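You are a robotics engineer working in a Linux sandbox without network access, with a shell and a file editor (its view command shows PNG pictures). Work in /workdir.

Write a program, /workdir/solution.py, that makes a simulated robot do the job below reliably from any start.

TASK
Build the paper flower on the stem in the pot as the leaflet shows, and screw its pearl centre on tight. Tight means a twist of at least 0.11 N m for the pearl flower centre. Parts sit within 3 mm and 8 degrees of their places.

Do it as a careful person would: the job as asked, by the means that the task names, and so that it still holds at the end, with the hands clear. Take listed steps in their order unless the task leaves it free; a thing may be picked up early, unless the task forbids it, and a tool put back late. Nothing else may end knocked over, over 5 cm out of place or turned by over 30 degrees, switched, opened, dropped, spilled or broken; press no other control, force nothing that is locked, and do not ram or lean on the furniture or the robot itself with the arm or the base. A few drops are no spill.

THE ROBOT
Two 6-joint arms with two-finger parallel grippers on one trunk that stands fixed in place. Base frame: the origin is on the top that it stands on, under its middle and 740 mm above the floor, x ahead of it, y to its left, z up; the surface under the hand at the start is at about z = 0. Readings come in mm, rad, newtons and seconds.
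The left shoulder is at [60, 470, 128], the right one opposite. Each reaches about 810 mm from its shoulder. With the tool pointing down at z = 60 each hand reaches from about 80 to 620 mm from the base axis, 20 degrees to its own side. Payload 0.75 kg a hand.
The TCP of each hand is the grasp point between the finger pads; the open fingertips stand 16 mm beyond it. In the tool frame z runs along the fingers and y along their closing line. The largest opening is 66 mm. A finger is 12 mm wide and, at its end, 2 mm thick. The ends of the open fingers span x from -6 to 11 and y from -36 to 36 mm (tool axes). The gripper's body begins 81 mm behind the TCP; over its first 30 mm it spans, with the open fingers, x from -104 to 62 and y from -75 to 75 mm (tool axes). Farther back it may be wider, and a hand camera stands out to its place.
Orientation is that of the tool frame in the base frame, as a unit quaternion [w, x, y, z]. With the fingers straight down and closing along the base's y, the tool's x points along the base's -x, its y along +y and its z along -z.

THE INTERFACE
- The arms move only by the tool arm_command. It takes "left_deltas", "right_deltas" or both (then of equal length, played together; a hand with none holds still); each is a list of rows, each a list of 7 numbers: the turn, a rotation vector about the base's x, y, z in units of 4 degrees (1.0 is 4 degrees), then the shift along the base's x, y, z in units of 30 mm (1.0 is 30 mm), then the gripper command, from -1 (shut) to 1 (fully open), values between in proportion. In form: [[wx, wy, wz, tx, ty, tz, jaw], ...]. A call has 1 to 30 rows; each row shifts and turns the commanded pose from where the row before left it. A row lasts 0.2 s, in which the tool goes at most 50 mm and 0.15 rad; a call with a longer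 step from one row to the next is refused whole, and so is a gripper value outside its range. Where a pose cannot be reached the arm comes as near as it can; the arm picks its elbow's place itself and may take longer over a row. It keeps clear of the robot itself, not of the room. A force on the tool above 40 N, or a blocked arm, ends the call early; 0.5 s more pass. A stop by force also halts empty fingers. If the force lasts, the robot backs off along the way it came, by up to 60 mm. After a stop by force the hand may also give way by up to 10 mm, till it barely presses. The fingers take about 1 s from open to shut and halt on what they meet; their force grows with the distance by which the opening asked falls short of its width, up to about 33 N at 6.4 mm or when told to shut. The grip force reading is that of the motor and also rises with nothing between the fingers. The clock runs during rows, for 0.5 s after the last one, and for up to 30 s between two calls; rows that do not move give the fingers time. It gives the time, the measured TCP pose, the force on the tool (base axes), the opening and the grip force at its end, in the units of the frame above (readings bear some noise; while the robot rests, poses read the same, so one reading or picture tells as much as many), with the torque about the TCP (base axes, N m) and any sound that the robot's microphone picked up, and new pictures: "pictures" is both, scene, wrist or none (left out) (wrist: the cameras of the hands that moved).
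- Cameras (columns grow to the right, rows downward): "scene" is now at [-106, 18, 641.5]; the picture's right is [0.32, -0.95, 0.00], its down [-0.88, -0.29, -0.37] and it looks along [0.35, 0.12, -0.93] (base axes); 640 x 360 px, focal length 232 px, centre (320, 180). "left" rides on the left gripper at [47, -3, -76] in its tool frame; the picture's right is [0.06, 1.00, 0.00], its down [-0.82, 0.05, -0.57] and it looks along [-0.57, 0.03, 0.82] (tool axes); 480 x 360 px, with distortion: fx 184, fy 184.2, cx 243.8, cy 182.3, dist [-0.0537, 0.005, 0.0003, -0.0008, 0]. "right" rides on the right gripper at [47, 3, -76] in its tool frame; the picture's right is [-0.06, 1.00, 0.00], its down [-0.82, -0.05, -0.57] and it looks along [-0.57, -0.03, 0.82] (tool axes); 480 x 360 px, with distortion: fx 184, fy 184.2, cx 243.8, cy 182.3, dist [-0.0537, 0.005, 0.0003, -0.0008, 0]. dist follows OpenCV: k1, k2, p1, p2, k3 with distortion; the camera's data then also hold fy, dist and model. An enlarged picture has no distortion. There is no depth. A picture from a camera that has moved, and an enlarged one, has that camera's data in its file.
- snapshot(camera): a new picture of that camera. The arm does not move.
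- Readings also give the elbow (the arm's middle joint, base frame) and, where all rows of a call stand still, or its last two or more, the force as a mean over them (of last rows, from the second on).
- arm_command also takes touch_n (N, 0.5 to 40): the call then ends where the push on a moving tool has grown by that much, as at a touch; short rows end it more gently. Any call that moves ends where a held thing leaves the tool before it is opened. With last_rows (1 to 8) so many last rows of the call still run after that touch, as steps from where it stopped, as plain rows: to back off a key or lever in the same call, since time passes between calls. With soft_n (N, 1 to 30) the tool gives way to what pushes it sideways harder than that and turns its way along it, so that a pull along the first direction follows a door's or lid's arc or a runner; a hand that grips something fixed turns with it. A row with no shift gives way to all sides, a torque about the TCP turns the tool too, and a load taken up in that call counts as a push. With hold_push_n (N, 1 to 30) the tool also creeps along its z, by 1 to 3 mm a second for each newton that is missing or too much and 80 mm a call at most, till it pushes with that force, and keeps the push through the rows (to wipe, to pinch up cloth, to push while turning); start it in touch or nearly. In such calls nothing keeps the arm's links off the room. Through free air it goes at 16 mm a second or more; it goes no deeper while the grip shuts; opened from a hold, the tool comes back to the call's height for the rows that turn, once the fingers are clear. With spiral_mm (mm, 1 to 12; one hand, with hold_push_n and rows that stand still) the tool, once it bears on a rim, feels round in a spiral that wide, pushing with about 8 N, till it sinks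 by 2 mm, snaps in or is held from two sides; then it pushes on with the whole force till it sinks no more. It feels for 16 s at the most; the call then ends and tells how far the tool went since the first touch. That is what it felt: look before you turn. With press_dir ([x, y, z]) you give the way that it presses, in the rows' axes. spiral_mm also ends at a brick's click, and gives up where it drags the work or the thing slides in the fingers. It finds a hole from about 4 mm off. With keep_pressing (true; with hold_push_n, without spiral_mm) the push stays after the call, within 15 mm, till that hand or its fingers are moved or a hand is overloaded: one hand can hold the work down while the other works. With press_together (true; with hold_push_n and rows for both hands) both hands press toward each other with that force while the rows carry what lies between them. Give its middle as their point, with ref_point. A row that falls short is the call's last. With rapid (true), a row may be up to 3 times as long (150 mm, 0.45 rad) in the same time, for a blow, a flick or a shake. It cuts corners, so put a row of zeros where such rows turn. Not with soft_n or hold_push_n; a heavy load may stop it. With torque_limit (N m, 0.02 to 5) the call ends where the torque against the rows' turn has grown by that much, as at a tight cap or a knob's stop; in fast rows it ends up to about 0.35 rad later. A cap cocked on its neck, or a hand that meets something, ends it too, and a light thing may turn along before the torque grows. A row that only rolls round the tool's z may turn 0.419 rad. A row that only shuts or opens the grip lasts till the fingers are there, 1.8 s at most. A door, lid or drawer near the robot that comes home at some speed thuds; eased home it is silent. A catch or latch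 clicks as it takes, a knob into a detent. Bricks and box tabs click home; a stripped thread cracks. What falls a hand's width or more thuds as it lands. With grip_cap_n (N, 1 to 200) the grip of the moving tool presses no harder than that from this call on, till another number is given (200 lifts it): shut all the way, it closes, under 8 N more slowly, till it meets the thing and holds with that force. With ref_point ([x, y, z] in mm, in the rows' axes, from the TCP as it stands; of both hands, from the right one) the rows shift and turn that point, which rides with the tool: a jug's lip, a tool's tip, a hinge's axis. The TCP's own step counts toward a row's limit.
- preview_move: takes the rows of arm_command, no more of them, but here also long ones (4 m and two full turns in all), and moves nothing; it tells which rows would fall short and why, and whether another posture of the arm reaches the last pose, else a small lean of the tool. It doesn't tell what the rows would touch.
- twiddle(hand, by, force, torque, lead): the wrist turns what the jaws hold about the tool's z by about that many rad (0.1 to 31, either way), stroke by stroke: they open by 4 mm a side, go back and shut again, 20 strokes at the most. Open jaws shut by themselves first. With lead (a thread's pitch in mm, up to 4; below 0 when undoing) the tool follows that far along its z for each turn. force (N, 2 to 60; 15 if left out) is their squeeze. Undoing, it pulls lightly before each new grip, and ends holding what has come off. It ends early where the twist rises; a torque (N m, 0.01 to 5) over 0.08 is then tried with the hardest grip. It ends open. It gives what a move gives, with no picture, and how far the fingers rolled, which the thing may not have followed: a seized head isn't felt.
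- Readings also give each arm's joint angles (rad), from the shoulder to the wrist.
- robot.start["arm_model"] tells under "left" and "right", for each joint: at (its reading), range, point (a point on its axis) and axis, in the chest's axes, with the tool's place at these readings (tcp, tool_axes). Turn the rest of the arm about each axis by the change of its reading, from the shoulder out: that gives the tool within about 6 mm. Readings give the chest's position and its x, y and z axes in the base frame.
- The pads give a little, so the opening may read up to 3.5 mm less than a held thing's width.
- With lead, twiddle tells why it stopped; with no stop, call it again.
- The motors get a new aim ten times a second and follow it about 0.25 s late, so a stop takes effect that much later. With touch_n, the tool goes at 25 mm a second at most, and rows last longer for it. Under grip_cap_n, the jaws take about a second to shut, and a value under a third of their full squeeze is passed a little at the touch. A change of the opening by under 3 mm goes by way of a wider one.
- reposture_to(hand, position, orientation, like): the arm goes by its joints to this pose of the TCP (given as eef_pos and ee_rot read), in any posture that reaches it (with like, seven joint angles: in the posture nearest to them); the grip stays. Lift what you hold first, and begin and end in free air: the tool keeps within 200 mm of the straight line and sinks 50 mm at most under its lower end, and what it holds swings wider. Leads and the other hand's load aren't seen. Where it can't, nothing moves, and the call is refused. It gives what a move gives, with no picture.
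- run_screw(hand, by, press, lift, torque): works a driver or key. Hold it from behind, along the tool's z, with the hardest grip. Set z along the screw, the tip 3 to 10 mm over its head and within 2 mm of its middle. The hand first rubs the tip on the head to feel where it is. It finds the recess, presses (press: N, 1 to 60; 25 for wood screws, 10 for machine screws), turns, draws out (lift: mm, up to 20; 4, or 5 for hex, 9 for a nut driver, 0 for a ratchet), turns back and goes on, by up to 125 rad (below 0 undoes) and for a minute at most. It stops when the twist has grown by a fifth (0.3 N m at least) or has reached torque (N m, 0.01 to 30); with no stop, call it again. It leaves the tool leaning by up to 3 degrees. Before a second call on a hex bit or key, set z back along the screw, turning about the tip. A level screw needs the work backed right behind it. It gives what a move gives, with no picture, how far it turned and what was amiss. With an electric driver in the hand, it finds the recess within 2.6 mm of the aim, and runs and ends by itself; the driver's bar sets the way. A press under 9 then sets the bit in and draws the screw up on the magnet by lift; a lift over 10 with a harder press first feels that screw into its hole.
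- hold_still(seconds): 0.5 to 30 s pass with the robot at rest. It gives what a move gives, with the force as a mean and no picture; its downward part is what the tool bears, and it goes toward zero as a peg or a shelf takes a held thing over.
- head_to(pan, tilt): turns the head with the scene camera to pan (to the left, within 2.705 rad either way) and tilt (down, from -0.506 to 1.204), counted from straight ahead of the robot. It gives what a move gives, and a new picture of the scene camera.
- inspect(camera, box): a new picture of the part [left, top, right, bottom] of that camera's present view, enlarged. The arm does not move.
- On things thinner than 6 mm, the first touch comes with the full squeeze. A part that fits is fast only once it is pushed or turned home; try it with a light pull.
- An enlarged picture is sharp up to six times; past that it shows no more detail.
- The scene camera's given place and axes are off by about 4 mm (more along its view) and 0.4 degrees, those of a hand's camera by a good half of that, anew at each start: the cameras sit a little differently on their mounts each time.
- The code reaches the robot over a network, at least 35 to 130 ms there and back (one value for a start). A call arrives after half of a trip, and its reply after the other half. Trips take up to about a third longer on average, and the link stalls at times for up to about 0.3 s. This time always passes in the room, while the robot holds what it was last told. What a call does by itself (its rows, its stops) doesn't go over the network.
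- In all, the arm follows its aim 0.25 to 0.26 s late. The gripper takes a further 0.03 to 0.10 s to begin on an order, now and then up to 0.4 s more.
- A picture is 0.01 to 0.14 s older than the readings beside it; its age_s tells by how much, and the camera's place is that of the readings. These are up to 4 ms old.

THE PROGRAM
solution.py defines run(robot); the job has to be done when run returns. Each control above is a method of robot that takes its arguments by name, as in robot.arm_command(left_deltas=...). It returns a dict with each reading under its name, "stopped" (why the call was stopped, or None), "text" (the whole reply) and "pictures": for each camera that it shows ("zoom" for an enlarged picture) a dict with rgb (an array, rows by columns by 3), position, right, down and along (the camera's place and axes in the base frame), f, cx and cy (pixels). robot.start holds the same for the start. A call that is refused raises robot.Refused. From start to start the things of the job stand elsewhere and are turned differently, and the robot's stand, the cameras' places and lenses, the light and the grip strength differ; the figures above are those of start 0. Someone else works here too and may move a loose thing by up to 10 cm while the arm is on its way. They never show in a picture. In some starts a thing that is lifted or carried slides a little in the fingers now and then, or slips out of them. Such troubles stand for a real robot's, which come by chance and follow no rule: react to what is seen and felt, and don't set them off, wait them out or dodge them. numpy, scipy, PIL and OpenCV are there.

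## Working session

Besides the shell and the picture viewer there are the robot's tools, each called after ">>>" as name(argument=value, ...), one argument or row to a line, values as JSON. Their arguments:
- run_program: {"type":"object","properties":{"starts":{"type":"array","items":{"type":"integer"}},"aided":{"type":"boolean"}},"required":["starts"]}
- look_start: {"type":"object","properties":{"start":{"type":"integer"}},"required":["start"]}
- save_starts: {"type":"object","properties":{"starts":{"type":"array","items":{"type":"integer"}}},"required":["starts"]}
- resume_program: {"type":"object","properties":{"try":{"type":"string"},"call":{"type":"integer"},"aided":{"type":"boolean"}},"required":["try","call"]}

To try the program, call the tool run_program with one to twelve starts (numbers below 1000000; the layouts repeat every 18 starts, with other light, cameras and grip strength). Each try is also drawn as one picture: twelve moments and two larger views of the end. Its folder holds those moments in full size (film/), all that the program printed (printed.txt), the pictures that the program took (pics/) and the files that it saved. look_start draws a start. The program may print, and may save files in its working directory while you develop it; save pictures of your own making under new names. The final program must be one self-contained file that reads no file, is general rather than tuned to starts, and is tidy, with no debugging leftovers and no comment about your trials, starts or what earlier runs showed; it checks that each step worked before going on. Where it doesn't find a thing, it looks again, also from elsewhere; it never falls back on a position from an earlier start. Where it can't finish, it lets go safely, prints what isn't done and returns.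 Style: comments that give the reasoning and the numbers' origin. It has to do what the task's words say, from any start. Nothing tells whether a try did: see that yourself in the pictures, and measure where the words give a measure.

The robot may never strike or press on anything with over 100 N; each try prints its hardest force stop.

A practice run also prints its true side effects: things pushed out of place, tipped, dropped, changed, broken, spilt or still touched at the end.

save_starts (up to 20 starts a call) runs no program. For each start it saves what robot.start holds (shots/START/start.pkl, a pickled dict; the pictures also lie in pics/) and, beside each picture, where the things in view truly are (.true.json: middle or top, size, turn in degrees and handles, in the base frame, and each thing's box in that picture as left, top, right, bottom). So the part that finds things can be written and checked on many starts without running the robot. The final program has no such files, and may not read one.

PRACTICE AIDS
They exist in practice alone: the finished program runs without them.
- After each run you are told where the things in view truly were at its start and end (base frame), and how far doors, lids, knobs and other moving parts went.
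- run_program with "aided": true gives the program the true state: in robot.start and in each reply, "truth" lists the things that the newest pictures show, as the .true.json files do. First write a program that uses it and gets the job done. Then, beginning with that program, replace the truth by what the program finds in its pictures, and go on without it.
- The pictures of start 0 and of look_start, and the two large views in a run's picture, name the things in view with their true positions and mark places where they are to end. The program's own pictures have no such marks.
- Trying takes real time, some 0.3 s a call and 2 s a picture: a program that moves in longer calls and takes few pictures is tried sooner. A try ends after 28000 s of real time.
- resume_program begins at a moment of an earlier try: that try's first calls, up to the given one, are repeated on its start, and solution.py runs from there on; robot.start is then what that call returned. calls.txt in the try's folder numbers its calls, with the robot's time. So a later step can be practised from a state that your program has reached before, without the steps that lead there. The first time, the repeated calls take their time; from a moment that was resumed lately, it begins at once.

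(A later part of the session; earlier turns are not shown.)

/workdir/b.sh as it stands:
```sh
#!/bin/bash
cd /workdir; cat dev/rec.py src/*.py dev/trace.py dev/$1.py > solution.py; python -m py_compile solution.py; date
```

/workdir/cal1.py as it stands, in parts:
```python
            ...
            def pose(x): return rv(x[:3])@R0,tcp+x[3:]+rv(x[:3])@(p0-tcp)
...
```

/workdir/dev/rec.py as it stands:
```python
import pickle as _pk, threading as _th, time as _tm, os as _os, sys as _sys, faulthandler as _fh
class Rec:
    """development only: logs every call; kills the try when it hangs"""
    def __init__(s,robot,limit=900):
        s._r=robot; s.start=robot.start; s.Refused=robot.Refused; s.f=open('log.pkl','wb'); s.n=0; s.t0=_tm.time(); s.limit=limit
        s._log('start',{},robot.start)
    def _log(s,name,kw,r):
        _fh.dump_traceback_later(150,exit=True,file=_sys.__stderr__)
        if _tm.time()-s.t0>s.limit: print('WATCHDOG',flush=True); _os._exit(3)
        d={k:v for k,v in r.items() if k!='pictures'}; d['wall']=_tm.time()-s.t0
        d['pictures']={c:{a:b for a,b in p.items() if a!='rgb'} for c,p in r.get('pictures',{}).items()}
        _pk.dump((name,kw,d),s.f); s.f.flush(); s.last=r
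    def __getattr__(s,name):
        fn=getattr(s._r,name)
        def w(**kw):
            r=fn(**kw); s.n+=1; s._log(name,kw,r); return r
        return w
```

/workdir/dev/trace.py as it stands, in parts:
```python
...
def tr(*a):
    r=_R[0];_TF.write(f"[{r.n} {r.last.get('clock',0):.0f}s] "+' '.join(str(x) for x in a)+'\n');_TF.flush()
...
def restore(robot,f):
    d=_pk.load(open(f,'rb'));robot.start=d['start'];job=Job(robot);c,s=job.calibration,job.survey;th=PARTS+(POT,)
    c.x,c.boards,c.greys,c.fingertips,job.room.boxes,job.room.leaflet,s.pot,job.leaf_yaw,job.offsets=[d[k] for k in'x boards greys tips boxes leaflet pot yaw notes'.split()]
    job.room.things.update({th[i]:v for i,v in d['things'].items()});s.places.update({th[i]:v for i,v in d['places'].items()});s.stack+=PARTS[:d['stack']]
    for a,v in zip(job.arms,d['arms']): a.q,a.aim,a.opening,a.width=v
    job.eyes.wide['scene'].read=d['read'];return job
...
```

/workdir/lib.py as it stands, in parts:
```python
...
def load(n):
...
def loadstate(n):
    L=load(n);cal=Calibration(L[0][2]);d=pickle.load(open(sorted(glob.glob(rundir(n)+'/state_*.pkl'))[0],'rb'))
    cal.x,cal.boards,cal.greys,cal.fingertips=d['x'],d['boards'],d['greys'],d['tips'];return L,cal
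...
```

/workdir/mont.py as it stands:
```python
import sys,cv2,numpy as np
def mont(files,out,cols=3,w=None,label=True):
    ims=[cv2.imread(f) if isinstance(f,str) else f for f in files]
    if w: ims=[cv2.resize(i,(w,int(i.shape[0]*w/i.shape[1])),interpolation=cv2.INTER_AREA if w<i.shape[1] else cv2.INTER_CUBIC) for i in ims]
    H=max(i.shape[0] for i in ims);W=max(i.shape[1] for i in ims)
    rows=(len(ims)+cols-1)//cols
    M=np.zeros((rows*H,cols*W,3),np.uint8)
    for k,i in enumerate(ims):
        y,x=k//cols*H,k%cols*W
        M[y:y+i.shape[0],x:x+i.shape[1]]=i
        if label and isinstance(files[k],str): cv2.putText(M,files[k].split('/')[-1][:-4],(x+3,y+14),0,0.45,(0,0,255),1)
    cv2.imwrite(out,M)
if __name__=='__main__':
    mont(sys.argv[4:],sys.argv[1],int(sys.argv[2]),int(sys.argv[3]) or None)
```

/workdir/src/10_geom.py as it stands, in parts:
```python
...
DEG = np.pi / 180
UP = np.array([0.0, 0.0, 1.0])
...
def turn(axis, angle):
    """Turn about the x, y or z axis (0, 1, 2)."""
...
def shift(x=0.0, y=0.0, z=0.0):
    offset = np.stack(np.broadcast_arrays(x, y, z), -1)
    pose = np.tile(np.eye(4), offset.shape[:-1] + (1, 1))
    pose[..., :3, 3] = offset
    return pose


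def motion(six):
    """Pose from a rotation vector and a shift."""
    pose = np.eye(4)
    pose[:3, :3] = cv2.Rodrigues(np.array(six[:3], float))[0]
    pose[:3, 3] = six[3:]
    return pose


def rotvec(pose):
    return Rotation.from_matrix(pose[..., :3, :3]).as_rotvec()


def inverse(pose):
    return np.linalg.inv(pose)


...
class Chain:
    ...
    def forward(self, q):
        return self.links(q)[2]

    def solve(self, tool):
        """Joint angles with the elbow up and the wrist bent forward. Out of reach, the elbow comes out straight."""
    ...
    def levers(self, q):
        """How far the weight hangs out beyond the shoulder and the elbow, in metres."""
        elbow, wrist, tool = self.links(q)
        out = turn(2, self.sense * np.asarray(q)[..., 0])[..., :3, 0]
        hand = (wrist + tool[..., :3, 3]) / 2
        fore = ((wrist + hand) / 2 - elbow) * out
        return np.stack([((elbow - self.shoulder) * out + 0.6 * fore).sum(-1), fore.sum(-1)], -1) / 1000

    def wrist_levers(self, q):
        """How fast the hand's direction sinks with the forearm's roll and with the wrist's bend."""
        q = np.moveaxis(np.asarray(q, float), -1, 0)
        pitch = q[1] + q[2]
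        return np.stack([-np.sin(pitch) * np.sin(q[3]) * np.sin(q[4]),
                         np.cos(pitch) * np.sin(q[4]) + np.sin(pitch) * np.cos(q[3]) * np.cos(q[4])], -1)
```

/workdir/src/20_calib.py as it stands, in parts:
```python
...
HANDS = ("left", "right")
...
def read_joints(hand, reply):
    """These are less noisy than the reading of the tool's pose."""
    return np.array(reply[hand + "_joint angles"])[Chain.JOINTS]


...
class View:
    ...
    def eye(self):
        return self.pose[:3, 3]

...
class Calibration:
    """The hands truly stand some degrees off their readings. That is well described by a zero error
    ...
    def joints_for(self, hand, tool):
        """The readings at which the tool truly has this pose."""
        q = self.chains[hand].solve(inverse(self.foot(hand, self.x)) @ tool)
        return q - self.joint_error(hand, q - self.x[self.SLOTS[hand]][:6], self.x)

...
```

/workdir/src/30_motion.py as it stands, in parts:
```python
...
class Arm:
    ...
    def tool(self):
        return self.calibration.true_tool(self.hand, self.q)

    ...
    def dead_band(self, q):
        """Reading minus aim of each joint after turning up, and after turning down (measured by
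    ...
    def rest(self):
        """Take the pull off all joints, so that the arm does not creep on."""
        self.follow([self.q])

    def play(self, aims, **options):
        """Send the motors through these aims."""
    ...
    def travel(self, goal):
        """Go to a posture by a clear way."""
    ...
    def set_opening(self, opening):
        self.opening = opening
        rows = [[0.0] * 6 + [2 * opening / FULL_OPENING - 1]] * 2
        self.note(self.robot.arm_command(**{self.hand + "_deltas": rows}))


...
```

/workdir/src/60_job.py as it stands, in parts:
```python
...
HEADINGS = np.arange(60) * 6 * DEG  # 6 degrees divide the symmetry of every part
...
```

```bash
cd /workdir; ls runs/020_start1 runs/020_start1/pics runs/018_start1; cat runs/020_start1/trace.txt
```

```text
runs/018_start1:
calls.txt
fed.pkl
film
film.png
log.pkl
o001.jpg
o002.jpg
o003.jpg
o004.jpg
o005.jpg
o006.jpg
o007.jpg
o008.jpg
o009.jpg
o010.jpg
o011.jpg
o012.jpg
o013.jpg
o014.jpg
o015.jpg
pics
printed.txt
solution.py
trace.txt

runs/020_start1:
calls.txt
film
film.png
log.pkl
o001.jpg
o002.jpg
o003.jpg
o004.jpg
o005.jpg
pics
printed.txt
seat.pkl
solution.py
trace.txt

runs/020_start1/pics:
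436_zoom.json
436_zoom.png
441_zoom.json
441_zoom.png
450_zoom.json
450_zoom.png
455_zoom.json
455_zoom.png
460_zoom.json
460_zoom.png
464_zoom.json
464_zoom.png
476_zoom.json
476_zoom.png
480_zoom.json
480_zoom.png
486_zoom.json
486_zoom.png
490_zoom.json
490_zoom.png
500_zoom.json
500_zoom.png
507_zoom.json
507_zoom.png
515_zoom.json
515_zoom.png
522_zoom.json
522_zoom.png
529_zoom.json
529_zoom.png
[2 529s] set_opening 40 -> 40.0 0.0N
[5 0s]   rec right pearl q0.47 [238.3 -16.3 194.5] ax[-0.  0.] tilt 0.0 yaw 90.5 o001
[7 536s] glide right to [238.3 -16.3 212. ] miss [0.1 1.  2.2] F[4.5, 13.0, 6.3]
[11 540s] settle miss [-0.1  0.3  1.6]
[12 541s] set_opening 0 -> 26.2 32.0N
[13 552s] roll  q6 1.578 lag 13.7 Tz 0.03 w 26.2 [-1.7  0.4  0.6]
[14 0s] TRUTH 0 weighted [238.0, -17.0] z0.0 y-1 t0; large  z139.0 y88 t0; pink  z151.0 y-126 t0; small  z163.0 y71 t0; yellow  z175.0 y-98 t0; pearl [238.0, -17.0] z194.0 y-96 t0
[15 553s] set_opening 40 -> 40.0 0.0N
[18 0s]   rec right pearl q0.23 [244.2 -13.5 193.8] ax[ 0. -0.] tilt 0.0 yaw 84.8 o002
[20 562s] glide right to [244.2 -13.5 211.3] miss [ 0.1 -0.1  0.3] F[-0.6, -2.8, -2.7]
[20 562s] settle miss [ 0.1 -0.1  0.3]
[21 564s] set_opening 0 -> 24.6 31.7N
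[22 574s] roll  q6 1.576 lag 6.5 Tz 0.02 w 24.6 [-6.8  1.1  1.8]
[23 0s] TRUTH 1 weighted [242.0, -12.0] z-2.0 y-13 t3; large  z136.0 y77 t3; pink  z149.0 y-138 t3; small  z162.0 y60 t3; yellow  z175.0 y-110 t3; pearl [247.0, -15.0] z194.0 y55 t3
[24 575s] set_opening 40 -> 39.6 0.0N
[27 0s]   rec right pearl q0.31 [243.9  -9.3 193. ] ax[0. 0.] tilt 0.0 yaw 85.5 o003
[29 584s] glide right to [243.9  -9.3 210.5] miss [-0.6 -0.2  1.6] F[-4.9, -10.0, -6.6]
[35 590s] settle miss [-0.1 -0.1  3.1]
[36 592s] set_opening 0 -> 25.1 32.1N
[37 602s] roll  q6 1.569 lag 17.2 Tz 0.08 w 24.4 [-5.9  1.8  4.3]
[38 0s] TRUTH 2 weighted [242.0, -5.0] z-2.0 y-22 t4; large  z136.0 y68 t4; pink  z149.0 y-146 t4; small  z162.0 y51 t4; yellow  z175.0 y-120 t4; pearl [247.0, -10.0] z194.0 y-66 t4
[39 603s] set_opening 40 -> 40.5 0.1N
[42 0s]   rec right pearl q0.21 [244.2  -3.5 192.3] ax[0. 0.] tilt 0.0 yaw 82.3 o004
[44 612s] glide right to [244.2  -3.5 209.8] miss [-0.2 -0.3  2. ] F[4.2, 9.9, 5.2]
[44 612s] settle miss [-0.1 -0.2  2. ]
[45 614s] set_opening 0 -> 24.6 32.0N
[46 621s] roll  q6 1.581 lag 9.1 Tz 0.01 w 24.2 [-5.4  4.2  2.7]
[47 0s] TRUTH 3 weighted [243.0, 0.0] z-1.0 y-25 t3; large  z137.0 y64 t3; pink  z149.0 y-150 t3; small  z162.0 y47 t3; yellow  z175.0 y-123 t3; pearl [248.0, -2.0] z193.0 y159 t3
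[48 622s] set_opening 40 -> 40.3 0.1N
[51 0s]   rec right pearl q0.37 [243.8   2.  191.6] ax[ 0. -0.] tilt 0.0 yaw 86.9 o005
[53 632s] glide right to [243.8   2.  209.1] miss [1.4 0.3 3.2] F[-1.5, -6.2, -3.6]
[58 637s] settle miss [ 0.2 -0.2 10.3]
[59 638s] set_opening 0 -> 23.5 32.4N
[60 648s] roll stopped in row 23 (right hand): the held thing left the tool; the commanded pose is now the measured one q6 0.740 lag 6.5 Tz -0.04 w 0.0 [-5.6  0.1 12.1]
[61 0s] TRUTH 4 weighted [244.0, 8.0] z-3.0 y-28 t5; large  z134.0 y61 t5; pink  z149.0 y-153 t5; small  z161.0 y44 t5; yellow  z175.0 y-126 t5; pearl [252.0, 13.0] z193.0 y65 t5
[61 0s] SEAT
[62 649s] step  q6 0.766 lag 10.5 Tz 0.03 w 0.0 [-6.3  0.2 12.5]
[63 650s] step  q6 0.794 lag 12.5 Tz 0.04 w 0.0 [-7.7 -0.8 12.8]
[64 651s] step  q6 0.826 lag 10.5 Tz 0.02 w 0.0 [-7.7 -0.8 12.8]
[65 652s] step  q6 0.860 lag 6.5 Tz 0.02 w 0.0 [-8.1 -0.6 12.8]
[66 653s] step  q6 0.885 lag 11.5 Tz 0.06 w 0.0 [-7.7 -0.8 12.8]
[67 654s] step  q6 0.916 lag 10.5 Tz 0.07 w 0.0 [-8.1 -0.6 12.8]
[68 0s] TRUTH 5 weighted [243.0, 8.0] z-3.0 y-28 t4; large  z134.0 y61 t4; pink  z149.0 y-153 t4; small  z162.0 y44 t4; yellow  z175.0 y-126 t4; pearl [250.0, 12.0] z193.0 y65 t4
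[69 655s] step  q6 0.946 lag 10.5 Tz 0.04 w 0.0 [-8.1 -0.4 12.8]
[70 656s] step  q6 0.976 lag 10.5 Tz 0.04 w 0.0 [-7.7 -0.7 13.8]
[71 657s] step  q6 1.005 lag 11.5 Tz 0.0 w 0.0 [-8.1 -1.8 14.4]
[72 658s] step  q6 1.040 lag 6.5 Tz 0.03 w 0.0 [-7.3 -1.4 15. ]
[73 658s] step  q6 1.066 lag 10.5 Tz 0.02 w 0.0 [-7.3 -1.4 15. ]
[74 660s] step  q6 1.100 lag 6.5 Tz 0.07 w 0.0 [-6.7 -1.  14. ]
[75 0s] TRUTH 11 weighted [243.0, 8.0] z-3.0 y-28 t4; large  z135.0 y61 t4; pink  z149.0 y-153 t4; small  z162.0 y44 t4; yellow  z175.0 y-126 t4; pearl [249.0, 13.0] z193.0 y65 t4
[76 660s] step  q6 1.126 lag 10.5 Tz -0.01 w 0.0 [-6.7 -1.  14. ]
[77 662s] step  q6 1.162 lag 4.5 Tz 0.0 w 0.0 [-7.4 -1.6 13.9]
[78 662s] step  q6 1.192 lag 4.5 Tz 0.0 w 0.0 [-6.4 -1.5 13.9]
[79 664s] step  q6 1.220 lag 6.5 Tz 0.05 w 0.0 [-4.4 -3.5 16. ]
[80 664s] step  q6 1.250 lag 6.5 Tz 0.02 w 0.0 [-4.  -3.6 16. ]
[81 665s] step  q6 1.279 lag 7.5 Tz 0.04 w 0.0 [-3.7 -3.2 16.6]
[82 0s] TRUTH 17 weighted [238.0, 8.0] z-1.0 y-28 t2; large  z137.0 y61 t2; pink  z149.0 y-153 t2; small  z162.0 y44 t2; yellow  z175.0 y-126 t2; pearl [238.0, 12.0] z193.0 y66 t2
[83 666s] step  q6 1.307 lag 9.5 Tz -0.01 w 0.0 [-4.1 -3.8 16.6]
[84 667s] step  q6 1.340 lag 6.5 Tz 0.03 w 0.0 [-3.6 -3.  17.5]
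[85 668s] step  q6 1.368 lag 8.5 Tz 0.03 w 0.0 [-3.9 -3.4 17.4]
[86 669s] step  q6 1.396 lag 10.5 Tz 0.02 w 0.0 [-4.1 -3.8 17.4]
[87 670s] step  q6 1.429 lag 7.5 Tz 0.04 w 0.0 [-3.  -2.8 17. ]
[88 671s] step  q6 1.452 lag 14.5 Tz 0.07 w 0.0 [-3.7 -3.4 17. ]
[89 0s] TRUTH 23 weighted [238.0, 8.0] z-1.0 y-28 t2; large  z137.0 y61 t2; pink  z149.0 y-153 t2; small  z162.0 y44 t2; yellow  z175.0 y-126 t2; pearl [238.0, 12.0] z193.0 y66 t2
```

```bash
cd /workdir/runs/020_start1 && ../../py ../../mont.py /tmp/m.png 3 480 o001.jpg o002.jpg o003.jpg pics/441_zoom.png pics/455_zoom.png pics/464_zoom.png; cat printed.txt | tail -20; cat ../018_start1/trace.txt | cut -c1-400
```

```text
[1 0s]   rec scene pearl q0.61 [106.6 -97.4  -1.2] ax[-2.3  0.5] tilt 2.4 yaw -1.8 o001
[3 0s]   rec right pearl q0.81 [106.4 -97.1  -0. ] ax[0.1 0.2] tilt 0.3 yaw -3.8 o002
[3 0s]   fit 2 right pearl q0.73 [106.5 -97.   -0. ] ax[-0.7  0.2] tilt 0.7 yaw -3.2 o003
[5 480s] glide right to [106.3 -97.   40.5] miss [-1.2 -0.4  0. ] F[-0.2, 0.6, -1.1]
[6 0s]   rec right pearl q0.83 [106.1 -97.3   0.4] ax[0.6 0.1] tilt 0.7 yaw -3.7 o004
[6 0s]   fit 3 right pearl q0.75 [106.3 -97.2   0.4] ax[-0.3  0.2] tilt 0.3 yaw -3.5 o005
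[8 483s] glide right to [106.2 -97.2  18.9] miss [-0.3 -0.3 -0.8] F[-0.9, 2.0, -0.7]
[8 483s] settle miss [-0.3 -0.3 -0.8]
[9 484s] set_opening 0 -> 26.2 32.0N
[11 487s] glide right to [105.8 -97.2  78.8] miss [ 0.1 -0.4  0.3] F[0.6, 3.1, -0.9]
[11 487s] pick [-0.2  0.  17.7] lean 0.1 side -0.1 spin 15.3
[15 494s] glide right to [273.3  -9.  229.7] miss [-1.6 -1.2  4.9] F[-5.9, -12.8, -8.3]
[18 496s] glide right to [245.3   1.9 229.7] miss [-1.   0.8 -2.1] F[-3.8, -12.1, -8.1]
[19 0s]   tri 12 q0.62 [238.6 -18.1 186.2] o006 o007 o008
[19 0s]   tri 12 q0.70 [238.5 -18.1 186.7] o009 o010 o011
[19 0s]   tri 3.1 q0.98 [238.3 -17.7 198.9] o012 o013 o014
[20 0s]   rec right pearl q0.71 [244.9   1.7 206.6] ax[1.7 3.2] tilt 3.6 yaw 84.5 o015
[20 0s] [ 0.6 -0.9 20.9] lean -3.2 side -0.4 spin 15.8
[22 500s] glide right to [237.1 -17.8 227.8] miss [0.3 0.5 1.5] F[-3.3, -7.9, -6.9]
[24 0s] TRUTH hover weighted [238.0, -17.0] z0.0 y-1 t0; large  z139.0 y89 t0; pink  z151.0 y-126 t0; small  z163.0 y72 t0; yellow  z175.0 y-97 t0; pearl [239.0, -17.0] z208.0 y114 t1
[29 508s] settle miss [ -0.3  -0.  208.9]
[48 526s] feed False -0.3,-0.0,12/-0 1.2,1.6,9/0 -0.6,0.6,7/1 -1.0,-0.7,6/1 0.1,-0.2,1/-0 0.7,0.2,-1/-0 0.4,0.6,-3/0 -0.4,1.0,-4/0 0.4,0.2,-4/2 -0.6,0.5,-3/2 -0.4,0.9,-3/4 0.4,0.1,-3/4 0.4,0.1,-4/5 0.2,0.2,-4/6 0.2,0.2,-4/8 0.2,0.1,-3/7 0.1,-0.2,-3/6 -0.1,0.6,-4/5 -0.0,0.8,-4/7 -0.1,0.5,-3/0
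[49 0s] TRUTH fed weighted [239.0, -17.0] z0.0 y-1 t0; large  z139.0 y89 t0; pink  z151.0 y-126 t0; small  z163.0 y72 t0; yellow  z175.0 y-97 t0; pearl [238.0, -17.0] z194.0 y114 t0
[49 0s] FED
[50 544s] 3.14 None ['fingers rolled: 3.142', 'strokes: 3'] [-0.16, 0.1, 0.01] [ -1.2   2.3 196.3]
[51 0s] TRUTH tw weighted [239.0, -17.0] z0.0 y0 t0; large  z139.0 y89 t0; pink  z151.0 y-126 t0; small  z163.0 y72 t0; yellow  z175.0 y-97 t0; pearl [239.0, -17.0] z194.0 y-66 t0
[52 595s] 6.3 the arm has no room for the strokes ['fingers rolled: 1.728', 'strokes: 4', 'stopped: the arm has no room for the strokes'] [-0.17, 0.06, 0.02] [ -1.6   2.8 190.1]
[53 0s] TRUTH tw weighted [239.0, -17.0] z0.0 y-1 t0; large  z139.0 y89 t0; pink  z151.0 y-126 t0; small  z163.0 y72 t0; yellow  z175.0 y-97 t0; pearl [238.0, -17.0] z193.0 y-162 t0
python3.13: can't open file '/workdir/../../mont.py': [Errno 2] No such file or directory
```

View /tmp/m.png

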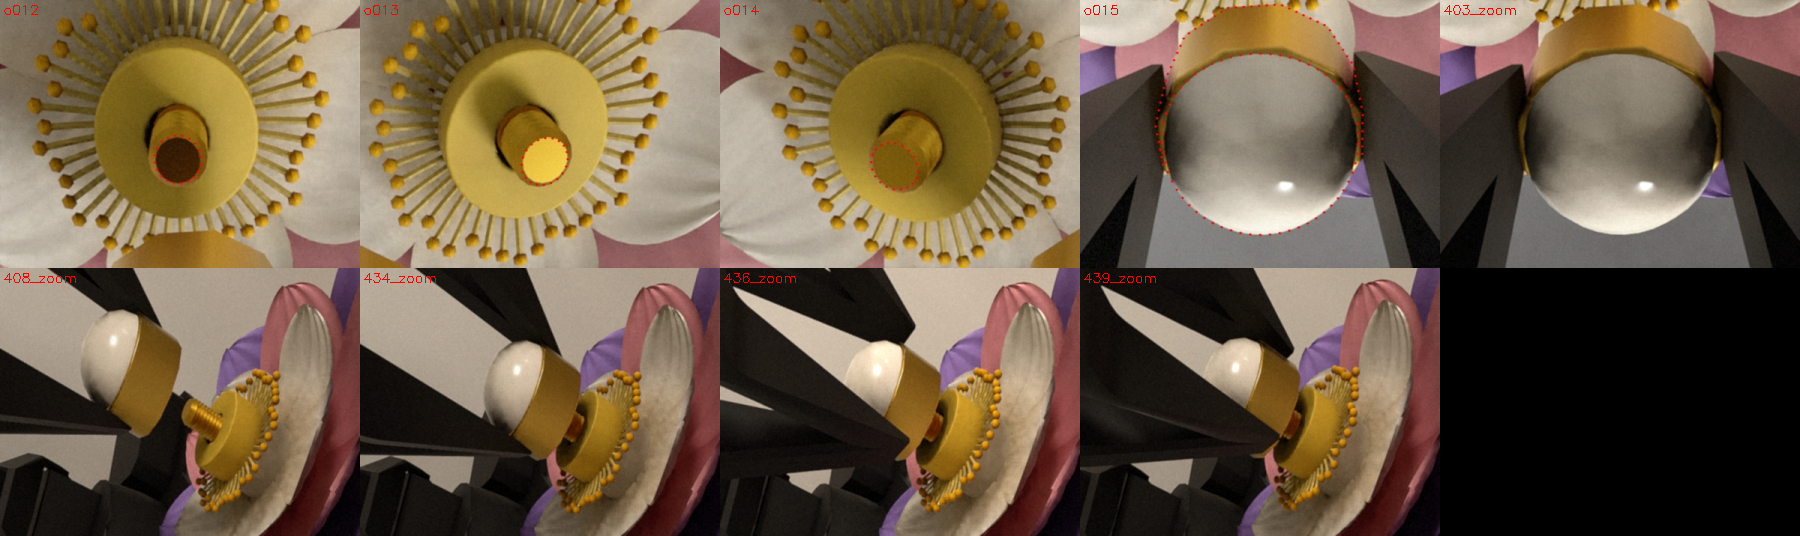

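```bash
cd /workdir && R=runs/020_start1; ./py mont.py /tmp/m.png 3 480 $R/o001.jpg $R/o002.jpg $R/o003.jpg $R/pics/441_zoom.png $R/pics/455_zoom.png $R/pics/464_zoom.png; cat runs/019_start1/trace.txt | cut -c1-260 | head -60
```

```text
[2 534s] roll None [] q6 2.122 lag 9.9 Tz 0.06 w 26.2 [ -0.5   0.6 198.2] [2.0, 4.6, 2.8]
[3 0s] TRUTH 0 weighted [238.0, -17.0] z0.0 y-1 t0; large  z139.0 y88 t0; pink  z151.0 y-126 t0; small  z163.0 y71 t0; yellow  z175.0 y-98 t0; pearl [238.0, -17.0] z194.0 y-6 t0
[4 535s] set_opening 40 -> 40.0 0.0N
[7 544s] set_opening 0 -> 26.2 31.7N
[8 549s] roll None [] q6 0.024 lag 6.9 Tz 0.02 w 26.0 [ -1.1   0.6 199.1] [-1.1, -2.4, -0.1]
[9 552s] roll None [] q6 2.119 lag 5.9 Tz 0.05 w 26.2 [ -1.8   1.1 199.1] [0.7, 1.4, 0.2]
[10 0s] TRUTH 1 weighted [239.0, -17.0] z0.0 y-1 t0; large  z139.0 y88 t0; pink  z151.0 y-126 t0; small  z163.0 y71 t0; yellow  z175.0 y-99 t0; pearl [238.0, -18.0] z193.0 y114 t0
[11 554s] set_opening 40 -> 40.0 0.1N
[14 562s] set_opening 0 -> 26.0 32.6N
[15 568s] roll None [] q6 0.017 lag 10.9 Tz 0.01 w 26.0 [ -1.2   0.3 202.2] [-3.4, -9.8, -7.7]
[16 572s] roll None [] q6 2.107 lag 10.9 Tz 0.02 w 26.0 [ -1.7  -1.1 202.2] [-1.5, -7.1, -2.5]
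[17 0s] TRUTH 2 weighted [238.0, -19.0] z0.0 y-5 t0; large  z138.0 y84 t0; pink  z150.0 y-130 t0; small  z163.0 y67 t0; yellow  z175.0 y-103 t0; pearl [238.0, -18.0] z192.0 y-125 t0
[18 573s] set_opening 40 -> 40.0 0.0N
[21 582s] set_opening 0 -> 23.1 32.1N
[22 588s] roll None [] q6 0.009 lag 11.9 Tz 0.09 w 22.7 [ -1.3  -1.2 203.8] [-2.2, -9.2, -1.7]
[23 590s] roll stopped in row 8 (right hand): the held thing left the tool; the commanded pose is now the measured one ['stopped in row 8 (right hand): the held thing left the tool; the commanded pose is now the measured one'] q6 0.829 lag 6.5 Tz 0.01 w 0.0 [ 
[24 0s] TRUTH 3 weighted [238.0, -20.0] z0.0 y-6 t0; large  z139.0 y84 t0; pink  z151.0 y-131 t0; small  z163.0 y67 t0; yellow  z175.0 y-103 t0; pearl [238.0, -20.0] z192.0 y80 t0
[24 0s] SEAT
[25 591s] step None [] q6 0.853 lag 22.5 Tz 0.02 w 0.0 [ -1.   -1.5 213.2] [3.5, 8.6, 4.8]
[26 592s] step None [] q6 0.897 lag 18.5 Tz 0.06 w 0.0 [ -1.   -1.5 213.2] [2.9, 6.3, 5.5]
[27 593s] step None [] q6 0.935 lag 20.5 Tz 0.03 w 0.0 [ -1.6  -2.5 213.2] [-1.8, -4.6, -2.1]
[28 594s] step None [] q6 0.969 lag 26.5 Tz 0.02 w 0.0 [ -1.6  -2.5 213.2] [-3.4, -6.8, -4.2]
[29 595s] step None [] q6 1.016 lag 19.5 Tz 0.01 w 0.0 [ -0.8  -1.6 213.2] [-2.9, -6.4, -3.9]
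[30 596s] step None [] q6 1.052 lag 23.5 Tz 0.06 w 0.0 [ -0.6  -2.2 215.2] [-3.3, -11.2, -6.1]
[31 597s] step None [] q6 1.096 lag 19.5 Tz 0.02 w 0.0 [ -0.4  -1.6 215.2] [0.0, 2.2, 1.7]
[32 598s] step None [] q6 1.134 lag 21.5 Tz 0.05 w 0.0 [ -1.   -1.6 215.2] [-0.3, -3.3, -2.0]
[33 0s] TRUTH 7 weighted [238.0, -20.0] z0.0 y-6 t0; large  z139.0 y84 t0; pink  z151.0 y-131 t0; small  z163.0 y67 t0; yellow  z175.0 y-103 t0; pearl [238.0, -20.0] z192.0 y80 t0
[34 599s] step None [] q6 1.176 lag 19.5 Tz 0.05 w 0.0 [ -0.8  -1.6 215.2] [-0.3, -0.2, -0.2]
[35 600s] step None [] q6 1.216 lag 19.5 Tz 0.03 w 0.0 [ -1.3  -1.4 215.3] [0.1, -1.0, 0.0]
[36 601s] step None [] q6 1.260 lag 15.5 Tz 0.06 w 0.0 [ -1.5  -1.8 215.3] [-4.3, -10.5, -6.2]
[37 602s] step None [] q6 1.293 lag 22.5 Tz 0.08 w 0.0 [ -1.6  -2.6 215.9] [-4.8, -13.8, -8.3]
[38 603s] step None [] q6 1.337 lag 18.5 Tz -0.01 w 0.0 [ -1.1  -1.2 215.9] [3.1, 8.3, 7.2]
[39 604s] step None [] q6 1.374 lag 21.5 Tz 0.02 w 0.0 [ -1.3  -1.8 214.9] [-0.4, -4.0, -2.0]
[40 605s] step None [] q6 1.415 lag 20.5 Tz 0.08 w 0.0 [ -1.2  -2.7 215.5] [-5.7, -13.4, -9.0]
[41 606s] step None [] q6 1.456 lag 19.5 Tz 0.02 w 0.0 [ -1.3  -3.1 216.1] [-3.1, -10.4, -6.6]
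[42 0s] TRUTH 15 weighted [238.0, -20.0] z0.0 y-6 t0; large  z139.0 y84 t0; pink  z151.0 y-131 t0; small  z163.0 y67 t0; yellow  z175.0 y-103 t0; pearl [238.0, -20.0] z192.0 y80 t0
[43 607s] step None [] q6 1.497 lag 18.5 Tz 0.05 w 0.0 [ -1.2  -2.8 217.5] [-4.4, -10.9, -5.3]
[44 608s] step None [] q6 1.532 lag 23.5 Tz 0.02 w 0.0 [ -0.4  -3.1 217.6] [-2.5, -7.0, -2.4]
[45 609s] step None [] q6 1.578 lag 17.5 Tz -0.01 w 0.0 [ -1.2  -2.8 217.5] [-2.7, -7.4, -2.9]
[46 610s] step None [] q6 1.614 lag 21.5 Tz 0.05 w 0.0 [ -0.6  -2.2 218.1] [-1.8, -7.4, -2.8]
[47 611s] step None [] q6 1.658 lag 17.5 Tz 0.02 w 0.0 [ -0.5  -1.9 217.7] [1.1, 0.9, 1.9]
[48 612s] step None [] q6 1.702 lag 13.5 Tz 0.02 w 0.0 [ -1.6  -2.7 217.7] [0.1, -2.8, 0.0]
[49 613s] step None [] q6 1.733 lag 22.5 Tz -0.01 w 0.0 [ -1.1  -2.1 217.7] [-3.5, -8.7, -3.2]
[50 614s] step None [] q6 1.775 lag 20.5 Tz 0.04 w 0.0 [ -0.5  -2.3 217.8] [0.9, 1.0, 4.0]
[51 0s] TRUTH 23 weighted [238.0, -20.0] z0.0 y-6 t0; large  z139.0 y84 t0; pink  z151.0 y-131 t0; small  z163.0 y67 t0; yellow  z175.0 y-103 t0; pearl [238.0, -20.0] z192.0 y80 t0
[52 615s] step None [] q6 1.817 lag 18.5 Tz 0.0 w 0.0 [ -1.2  -2.4 217.2] [-2.6, -6.6, -1.7]
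[53 616s] step None [] q6 1.862 lag 13.5 Tz 0.02 w 0.0 [ -1.3  -3.1 217.1] [-5.9, -16.3, -8.7]
[54 617s] step None [] q6 1.897 lag 18.5 Tz 0.02 w 0.0 [ -1.7  -2.8 217.7] [-5.8, -14.4, -8.5]
[55 618s] step None [] q6 1.939 lag 16.5 Tz 0.0 w 0.0 [ -1.7  -2.7 217.2] [-2.7, -4.7, -2.5]
[56 619s] step None [] q6 1.979 lag 16.5 Tz 0.04 w 0.0 [ -1.9  -2.7 217.2] [-1.9, -6.3, -1.7]
[57 620s] step None [] q6 2.016 lag 19.5 Tz 0.01 w 0.0 [ -1.6  -2.5 217.2] [2.2, 4.4, 3.5]
[58 621s] step None [] q6 2.056 lag 19.5 Tz 0.02 w 0.0 [ -1.7  -2.8 217.4] [-3.7, -13.4, -5.2]
[59 622s] step None [] q6 2.100 lag 15.5 Tz 0.05 w 0.0 [ -1.3  -3.  217.4] [-3.7, -8.5, -4.2]
[60 0s] TRUTH 31 weighted [238.0, -20.0] z0.0 y-6 t0; large  z139.0 y84 t0; pink  z151.0 y-131 t0; small  z163.0 y67 t0; yellow  z175.0 y-103 t0; pearl [238.0, -20.0] z192.0 y80 t0
[61 623s] step None [] q6 2.136 lag 19.5 Tz -0.04 w 0.0 [ -1.9  -2.6 217.2] [-3.1, -6.5, -2.7]
[62 624s] step None [] q6 2.178 lag 17.5 Tz 0.04 w 0.0 [ -1.5  -2.3 217.2] [0.7, 0.8, 2.5]
[63 625s] step None [] q6 2.217 lag 18.5 Tz 0.01 w 0.0 [ -1.9  -3.4 217.3] [-5.4, -13.1, -6.4]
[64 626s] step None [] q6 2.258 lag 17.5 Tz 0.05 w 0.0 [ -1.4  -3.1 217.8] [-5.8, -15.4, -8.8]
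[65 627s] step None [] q6 2.297 lag 18.5 Tz 0.02 w 0.0 [ -1.2  -2.7 217.8] [0.4, 1.6, 3.0]
[66 628s] step None [] q6 2.337 lag 18.5 Tz 0.03 w 0.0 [ -1.1  -2.5 216.8] [-1.6, -4.6, -1.6]
```

View /tmp/m.png

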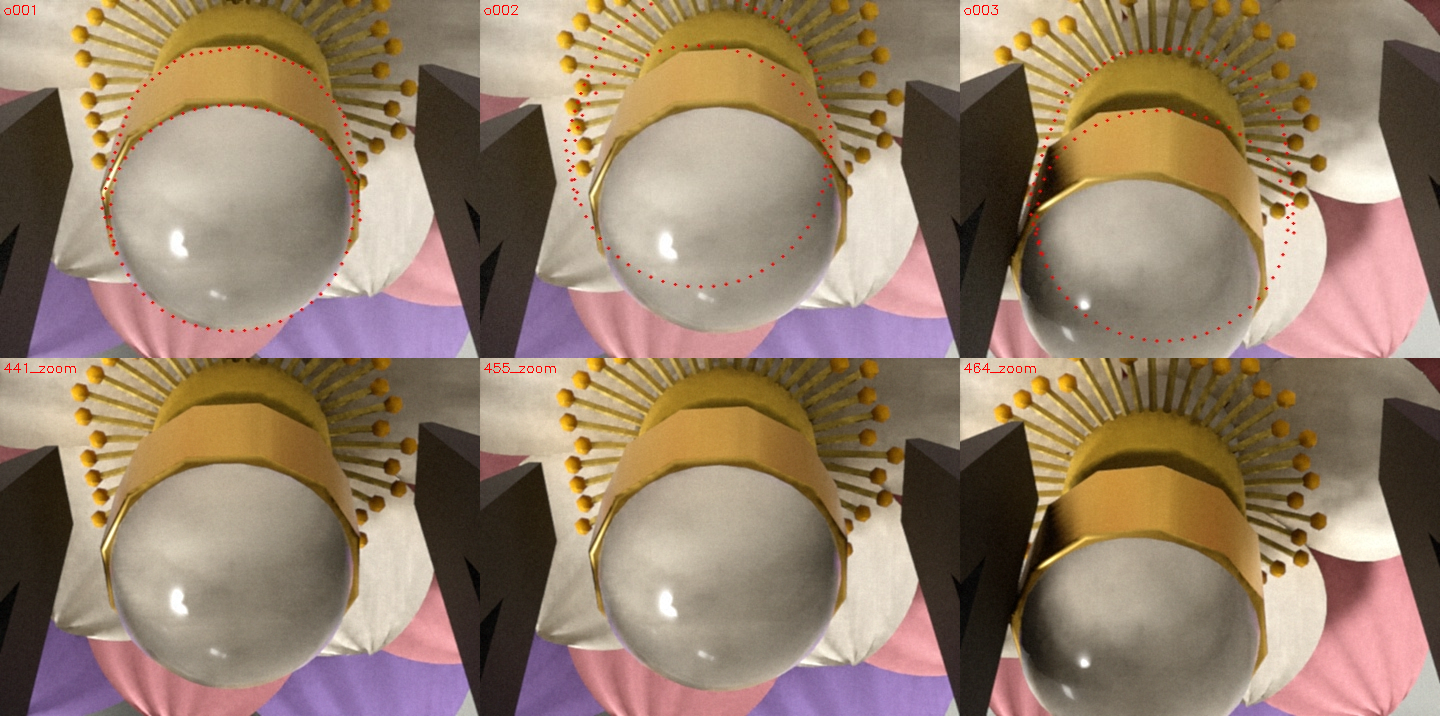

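```bash
cd /workdir && cat > /tmp/k.py <<'E'
from lib import *
rows={h:[] for h in HANDS}
for n in ('16.1','16.2','16.3'):
    L,cal=loadstate(n)
    for h in HANDS:
        ch=cal.chains[h];pose=ch.forward(read_joints(h,L[0][2]));R=[]
        for name,kw,r in L[1:]:
            if name!='arm_command' or h+'_deltas' not in kw: continue
            for row in kw[h+'_deltas']:
                p=pose[:3,3]+np.array(row[3:6])*30;pose=motion([*np.array(row[:3])*4*DEG,0,0,0])@pose;pose[:3,3]=p
            q=read_joints(h,r);aim=ch.solve(pose)
            t0=ch.forward(q);ts=ch.forward(q+np.eye(6)*1e-4)
            J=np.c_[(ts[:,:3,3]-t0[:3,3])/1e3,rotvec(ts@inverse(t0))]/1e-4
            tau=J@np.r_[r[h+'_force'],r[h+'_wrist_torque']]
            R.append(np.r_[aim-q,tau,ch.levers(q),ch.wrist_levers(q)])
        R=np.array(R)
        if len(R)<40: continue
        out=[]
        for j in range(6):
            A=np.c_[R[:,j],np.ones(len(R)),R[:,12:]];c=np.linalg.lstsq(A,R[:,6+j],rcond=None)[0]
            out.append('%6.1f(%.3f|%.1f)'%(c[0],(A@c-R[:,6+j]).std(),1000*R[:,j].std()))
        print(n,h,len(R),*out)
print(ch.hand,ch.upper,ch.fore,ch.limits)
E
./py /tmp/k.py; cat runs/020_start1/printed.txt; ./py - <<'E'
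from lib import *
L=load('20.1')
for t in L[-1][2]['truth']: print(t)
E
```

```text
16.1 left 109   -7.1(0.564|7.7)  -27.4(1.021|16.6)  -25.8(1.961|15.3)    3.9(0.183|17.8)    5.1(1.310|14.8)    0.2(0.028|15.9)
16.1 right 139  -11.3(0.534|9.0)  -27.0(0.935|17.8)  -46.8(1.909|15.9)    0.8(0.210|26.2)   -1.9(1.279|16.5)    0.0(0.026|27.6)
16.2 left 140    3.8(0.478|9.3)  -14.0(1.115|24.4)  -32.2(2.202|30.8)    0.9(0.179|15.9)    7.6(1.568|28.8)   -0.3(0.026|13.2)
16.2 right 110   -6.3(0.346|9.4)  -16.5(1.214|19.1)  -61.1(2.096|18.1)    3.2(0.152|25.6)   20.9(1.451|17.7)    0.0(0.032|25.0)
16.3 left 126    9.6(0.535|8.2)  -29.2(0.853|16.2)  -59.5(1.630|13.0)   -1.2(0.218|18.9)   11.7(1.091|12.3)   -0.0(0.026|19.6)
16.3 right 103    2.2(0.475|10.1)  -20.2(0.971|18.1)  -64.5(1.913|16.8)    0.8(0.219|24.2)   14.4(1.254|21.4)    0.2(0.026|26.3)
199.71026513426898 305.90913683641423 300.00829988518655 [[-3.05  3.05]
 [-1.82  1.22]
 [ 0.03  3.11]
 [-3.05  3.05]
 [-1.83  2.2 ]
 [-3.05  3.05]]
{'name': 'weighted flower pot', 'centre': [238.0, 8.0, 101.0], 'size': [120.0, 120.0, 198.0], 'yaw': -28.0, 'tilt': 2, 'foot_top_z': [-1.0, 203.0]}
{'name': 'green paper leaf pair', 'centre': [238.0, 7.0, 84.0], 'size': [167.0, 44.0, 24.0], 'yaw': 152.0, 'tilt': 2, 'foot_top_z': [70.0, 98.0]}
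{'name': 'green stem sleeve', 'centre': [239.0, 8.0, 106.0], 'size': [20.0, 20.0, 45.0], 'yaw': -16.0, 'tilt': 2, 'foot_top_z': [83.0, 129.0]}
{'name': 'teal paper calyx', 'centre': [239.0, 14.0, 134.0], 'size': [89.0, 94.0, 12.0], 'yaw': 97.0, 'tilt': 2, 'foot_top_z': [126.0, 143.0]}
{'name': 'large purple petal ring', 'centre': [239.0, 10.0, 155.0], 'size': [145.0, 132.0, 30.0], 'yaw': 61.0, 'tilt': 2, 'foot_top_z': [137.0, 174.0]}
{'name': 'pink petal ring', 'centre': [239.0, 11.0, 164.0], 'size': [115.0, 104.0, 23.0], 'yaw': -153.0, 'tilt': 2, 'foot_top_z': [149.0, 178.0]}
{'name': 'small white petal ring', 'centre': [241.0, 13.0, 172.0], 'size': [80.0, 80.0, 15.0], 'yaw': 44.0, 'tilt': 2, 'foot_top_z': [162.0, 181.0]}
{'name': 'yellow stamen ring', 'centre': [239.0, 11.0, 182.0], 'size': [44.0, 42.0, 12.0], 'yaw': -126.0, 'tilt': 2, 'foot_top_z': [175.0, 190.0]}
{'name': 'pearl flower centre', 'centre': [238.0, 12.0, 206.0], 'size': [28.0, 28.0, 25.0], 'yaw': 66.0, 'tilt': 2, 'foot_top_z': [193.0, 219.0]}
{'name': 'petal board', 'centre': [346.0, 256.0, 3.0], 'size': [300.0, 290.0, 6.0], 'yaw': -93.0, 'tilt': 0, 'foot_top_z': [0.0, 6.0]}
{'name': 'flower leaflet', 'centre': [624.0, -20.0, 133.0], 'size': [420.0, 193.0, 265.0], 'yaw': -91.0, 'tilt': 0, 'foot_top_z': [0.0, 265.0]}
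{'name': 'leaf board', 'centre': [343.0, -235.0, 3.0], 'size': [260.0, 290.0, 6.0], 'yaw': -90.0, 'tilt': 0, 'foot_top_z': [0.0, 6.0]}
```

```bash
cd /workdir && cat > /tmp/k.py <<'E'
from lib import *
L=load('19.1');d=pickle.load(open('runs/016_start1/state_7.pkl','rb'));cal=Calibration(d['start']);h='right';ch=cal.chains[h]
np.set_printoptions(precision=2)
for name,kw,r in L[1:]:
    if name!='arm_command': continue
    q=read_joints(h,r)
    t0=ch.forward(q);ts=ch.forward(q+np.eye(6)*1e-4)
    J=np.c_[(ts[:,:3,3]-t0[:3,3])/1e3,rotvec(ts@inverse(t0))]/1e-4
    print(len(kw['right_deltas']),q,J@np.r_[r[h+'_force'],r[h+'_wrist_torque']],r[h+'_wrist_torque'])
E
./py /tmp/k.py | head -40
```

```text
2 [ 1.22  0.48  0.92 -0.04  1.72  0.03] [ 0.11  0.14 -0.34  0.04 -0.5  -0.02] [0.12, -0.04, 0.02]
16 [ 1.21  0.48  0.92 -0.03  1.73  2.12] [-0.04 -0.54 -1.19 -0.03 -0.63 -0.07] [-0.35, 0.16, 0.06]
2 [ 1.21  0.48  0.92 -0.04  1.72  2.12] [-0.13 -0.02 -0.57 -0.02 -0.42  0.  ] [-0.2, 0.12, -0.01]
30 [ 1.21  0.48  0.91 -0.04  1.73 -1.92] [-0.21  2.19  3.28 -0.06  1.81  0.08] [0.2, -0.13, -0.07]
2 [ 1.21  0.48  0.91 -0.04  1.72 -2.07] [-0.02  1.24  1.44 -0.01  0.63  0.07] [0.08, -0.08, -0.07]
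2 [ 1.21  0.48  0.91 -0.04  1.73 -2.07] [ 0.07 -0.44  0.19 -0.06  0.31 -0.  ] [0.19, -0.17, 0.01]
16 [ 1.22  0.48  0.91 -0.03  1.73  0.02] [ 0.1  -0.08  0.53  0.27  0.64 -0.02] [-0.02, 0.26, 0.02]
16 [ 1.22  0.48  0.91 -0.03  1.73  2.12] [-0.02  0.23 -0.1  -0.03 -0.12 -0.06] [-0.18, 0.06, 0.05]
2 [ 1.22  0.48  0.91 -0.03  1.74  2.12] [0.17 1.07 1.7  0.08 0.99 0.02] [0.09, -0.05, -0.02]
30 [ 1.22  0.48  0.9  -0.03  1.73 -1.93] [-0.11 -1.42 -2.77 -0.12 -1.88  0.02] [-0.05, -0.02, -0.02]
2 [ 1.22  0.48  0.9  -0.03  1.74 -2.07] [-0.27  0.71  0.49 -0.08  0.06  0.06] [0.0, 0.0, -0.06]
2 [ 1.22  0.48  0.9  -0.03  1.74 -2.07] [-0.23 -0.4   0.34 -0.1   0.44  0.02] [0.21, -0.1, -0.01]
16 [ 1.22  0.48  0.9  -0.03  1.74  0.02] [-0.17  2.56  3.54  0.06  1.85 -0.  ] [0.25, -0.02, 0.01]
16 [ 1.22  0.48  0.9  -0.03  1.75  2.11] [-0.55  0.64  1.87 -0.21  1.53 -0.02] [-0.09, 0.02, 0.02]
2 [ 1.22  0.48  0.9  -0.03  1.75  2.11] [-0.28  1.71  2.18 -0.1   1.15 -0.  ] [-0.01, -0.02, 0.0]
30 [ 1.22  0.48  0.9  -0.03  1.74 -1.94] [ 0.36  0.42 -0.79  0.14 -1.13  0.05] [0.13, -0.06, -0.05]
2 [ 1.22  0.48  0.9  -0.03  1.75 -2.08] [-0.03  0.79  0.86 -0.05  0.26  0.02] [0.18, -0.13, -0.01]
2 [ 1.22  0.48  0.9  -0.03  1.75 -2.08] [-0.04 -0.51 -0.54 -0.04 -0.23  0.01] [-0.02, -0.01, -0.01]
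16 [ 1.22  0.48  0.9  -0.04  1.75  0.01] [-0.53 -0.33  1.59 -0.21  1.62 -0.08] [0.24, -0.09, 0.09]
16 [ 1.22  0.47  0.88 -0.04  1.76  0.83] [-0.42  1.8   2.89 -0.07  1.69 -0.  ] [0.23, -0.04, 0.01]
2 [ 1.22  0.47  0.88 -0.04  1.76  0.85] [-0.05 -1.14 -2.46 -0.09 -1.65 -0.03] [-0.22, 0.06, 0.02]
2 [ 1.22  0.47  0.88 -0.04  1.76  0.9 ] [-0.15 -1.73 -2.35 -0.06 -1.19 -0.07] [-0.19, 0.13, 0.06]
2 [ 1.22  0.47  0.88 -0.04  1.77  0.94] [ 0.04  0.72  1.51 -0.01  1.21 -0.04] [-0.22, 0.04, 0.03]
2 [ 1.22  0.47  0.88 -0.04  1.77  0.97] [ 0.37  1.24  2.25  0.18  1.52 -0.02] [0.01, -0.01, 0.02]
2 [ 1.22  0.47  0.88 -0.04  1.76  1.02] [ 0.2   1.02  1.97  0.05  1.28 -0.01] [0.11, -0.11, 0.01]
2 [ 1.22  0.47  0.87 -0.04  1.77  1.05] [-0.42  1.53  3.17 -0.06  2.17 -0.05] [0.2, -0.01, 0.06]
2 [ 1.22  0.47  0.87 -0.04  1.76  1.1 ] [ 0.41 -0.44 -0.61  0.14 -0.25 -0.03] [-0.16, 0.05, 0.02]
2 [ 1.22  0.47  0.87 -0.04  1.77  1.13] [-0.4   0.45  0.84 -0.09  0.47 -0.04] [0.19, -0.01, 0.05]
2 [ 1.22  0.47  0.87 -0.04  1.77  1.18] [ 0.15 -0.04 -0.01  0.11 -0.05 -0.04] [0.12, 0.02, 0.05]
2 [ 1.22  0.47  0.87 -0.05  1.77  1.22] [-0.19 -0.22 -0.   -0.02  0.05 -0.02] [0.14, 0.02, 0.03]
2 [ 1.22  0.47  0.87 -0.05  1.77  1.26] [ 0.17  1.56  3.1   0.18  2.05 -0.05] [0.25, -0.04, 0.06]
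2 [ 1.22  0.47  0.87 -0.05  1.77  1.29] [-0.17  2.21  4.14  0.05  2.7  -0.07] [0.25, -0.06, 0.08]
2 [ 1.22  0.47  0.87 -0.05  1.77  1.34] [ 0.04 -2.33 -3.09 -0.08 -1.58 -0.  ] [-0.22, 0.07, -0.01]
2 [ 1.22  0.47  0.87 -0.05  1.77  1.37] [-0.5   0.51  1.07 -0.1   0.74 -0.02] [0.07, 0.06, 0.02]
2 [ 1.22  0.47  0.87 -0.05  1.77  1.42] [ 0.31  2.55  4.33  0.29  2.68 -0.06] [0.27, -0.03, 0.08]
2 [ 1.22  0.47  0.87 -0.05  1.78  1.46] [-0.41  1.82  3.16 -0.12  1.97 -0.01] [0.19, -0.11, 0.02]
2 [ 1.22  0.47  0.86 -0.05  1.78  1.5 ] [ 0.13  1.21  3.01  0.2   2.28 -0.04] [0.11, 0.05, 0.05]
2 [ 1.22  0.47  0.86 -0.06  1.78  1.53] [-0.08  0.46  1.79  0.07  1.6  -0.02] [-0.08, 0.1, 0.02]
2 [ 1.22  0.47  0.86 -0.05  1.78  1.58] [-0.09  0.46  1.8  -0.02  1.5   0.01] [0.07, -0.06, -0.01]
2 [ 1.22  0.47  0.86 -0.06  1.78  1.61] [-0.44  0.54  1.82 -0.08  1.53 -0.05] [0.01, 0.06, 0.05]
```

```bash
cd /workdir && cat > dev/t10.py <<'E'
def run(robot):
    robot=_R[0]=Rec(robot,600);job=restore(robot,'/workdir/runs/016_start1/state_7.pkl');sv=job.survey;arm=job.arms[1]
    tools=shift(*sv.pot+UP*270)@turn(2,HEADINGS)@turn(1,np.pi)@shift(0,0,0);tools=shift(0,-40,0)@tools;q=arm.joints_for(tools);arm.travel(q[abs(q[:,5]).argmin()]);arm.rest()
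    def rep(tag): tr(tag,(arm.q-arm.aim)*1000,arm.tool[:3,3],robot.last['right_wrist_torque'])
    tr(np.array(arm.dead_band(arm.q))*1000)
    for i in range(24):
        arm.play([arm.aim]*2)
        if i%6==5: rep('still')
    for s in (1,-1):
      for i in range(24):
        arm.play([arm.aim+np.eye(6)[5]*.03*s]*2)
        if i%6==5: rep(f'step{s}')
    for i in range(8):
        arm.play(list(arm.aim+np.eye(6)[5]*np.r_[1:16,15][:,None]*.13*(-1)**i));rep('long')
    for i in range(8):
        arm.set_opening(40*(i%2));rep('jaw')
    tr(robot.last['text'])
E
./b.sh t10
```

```text
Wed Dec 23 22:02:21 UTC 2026
```

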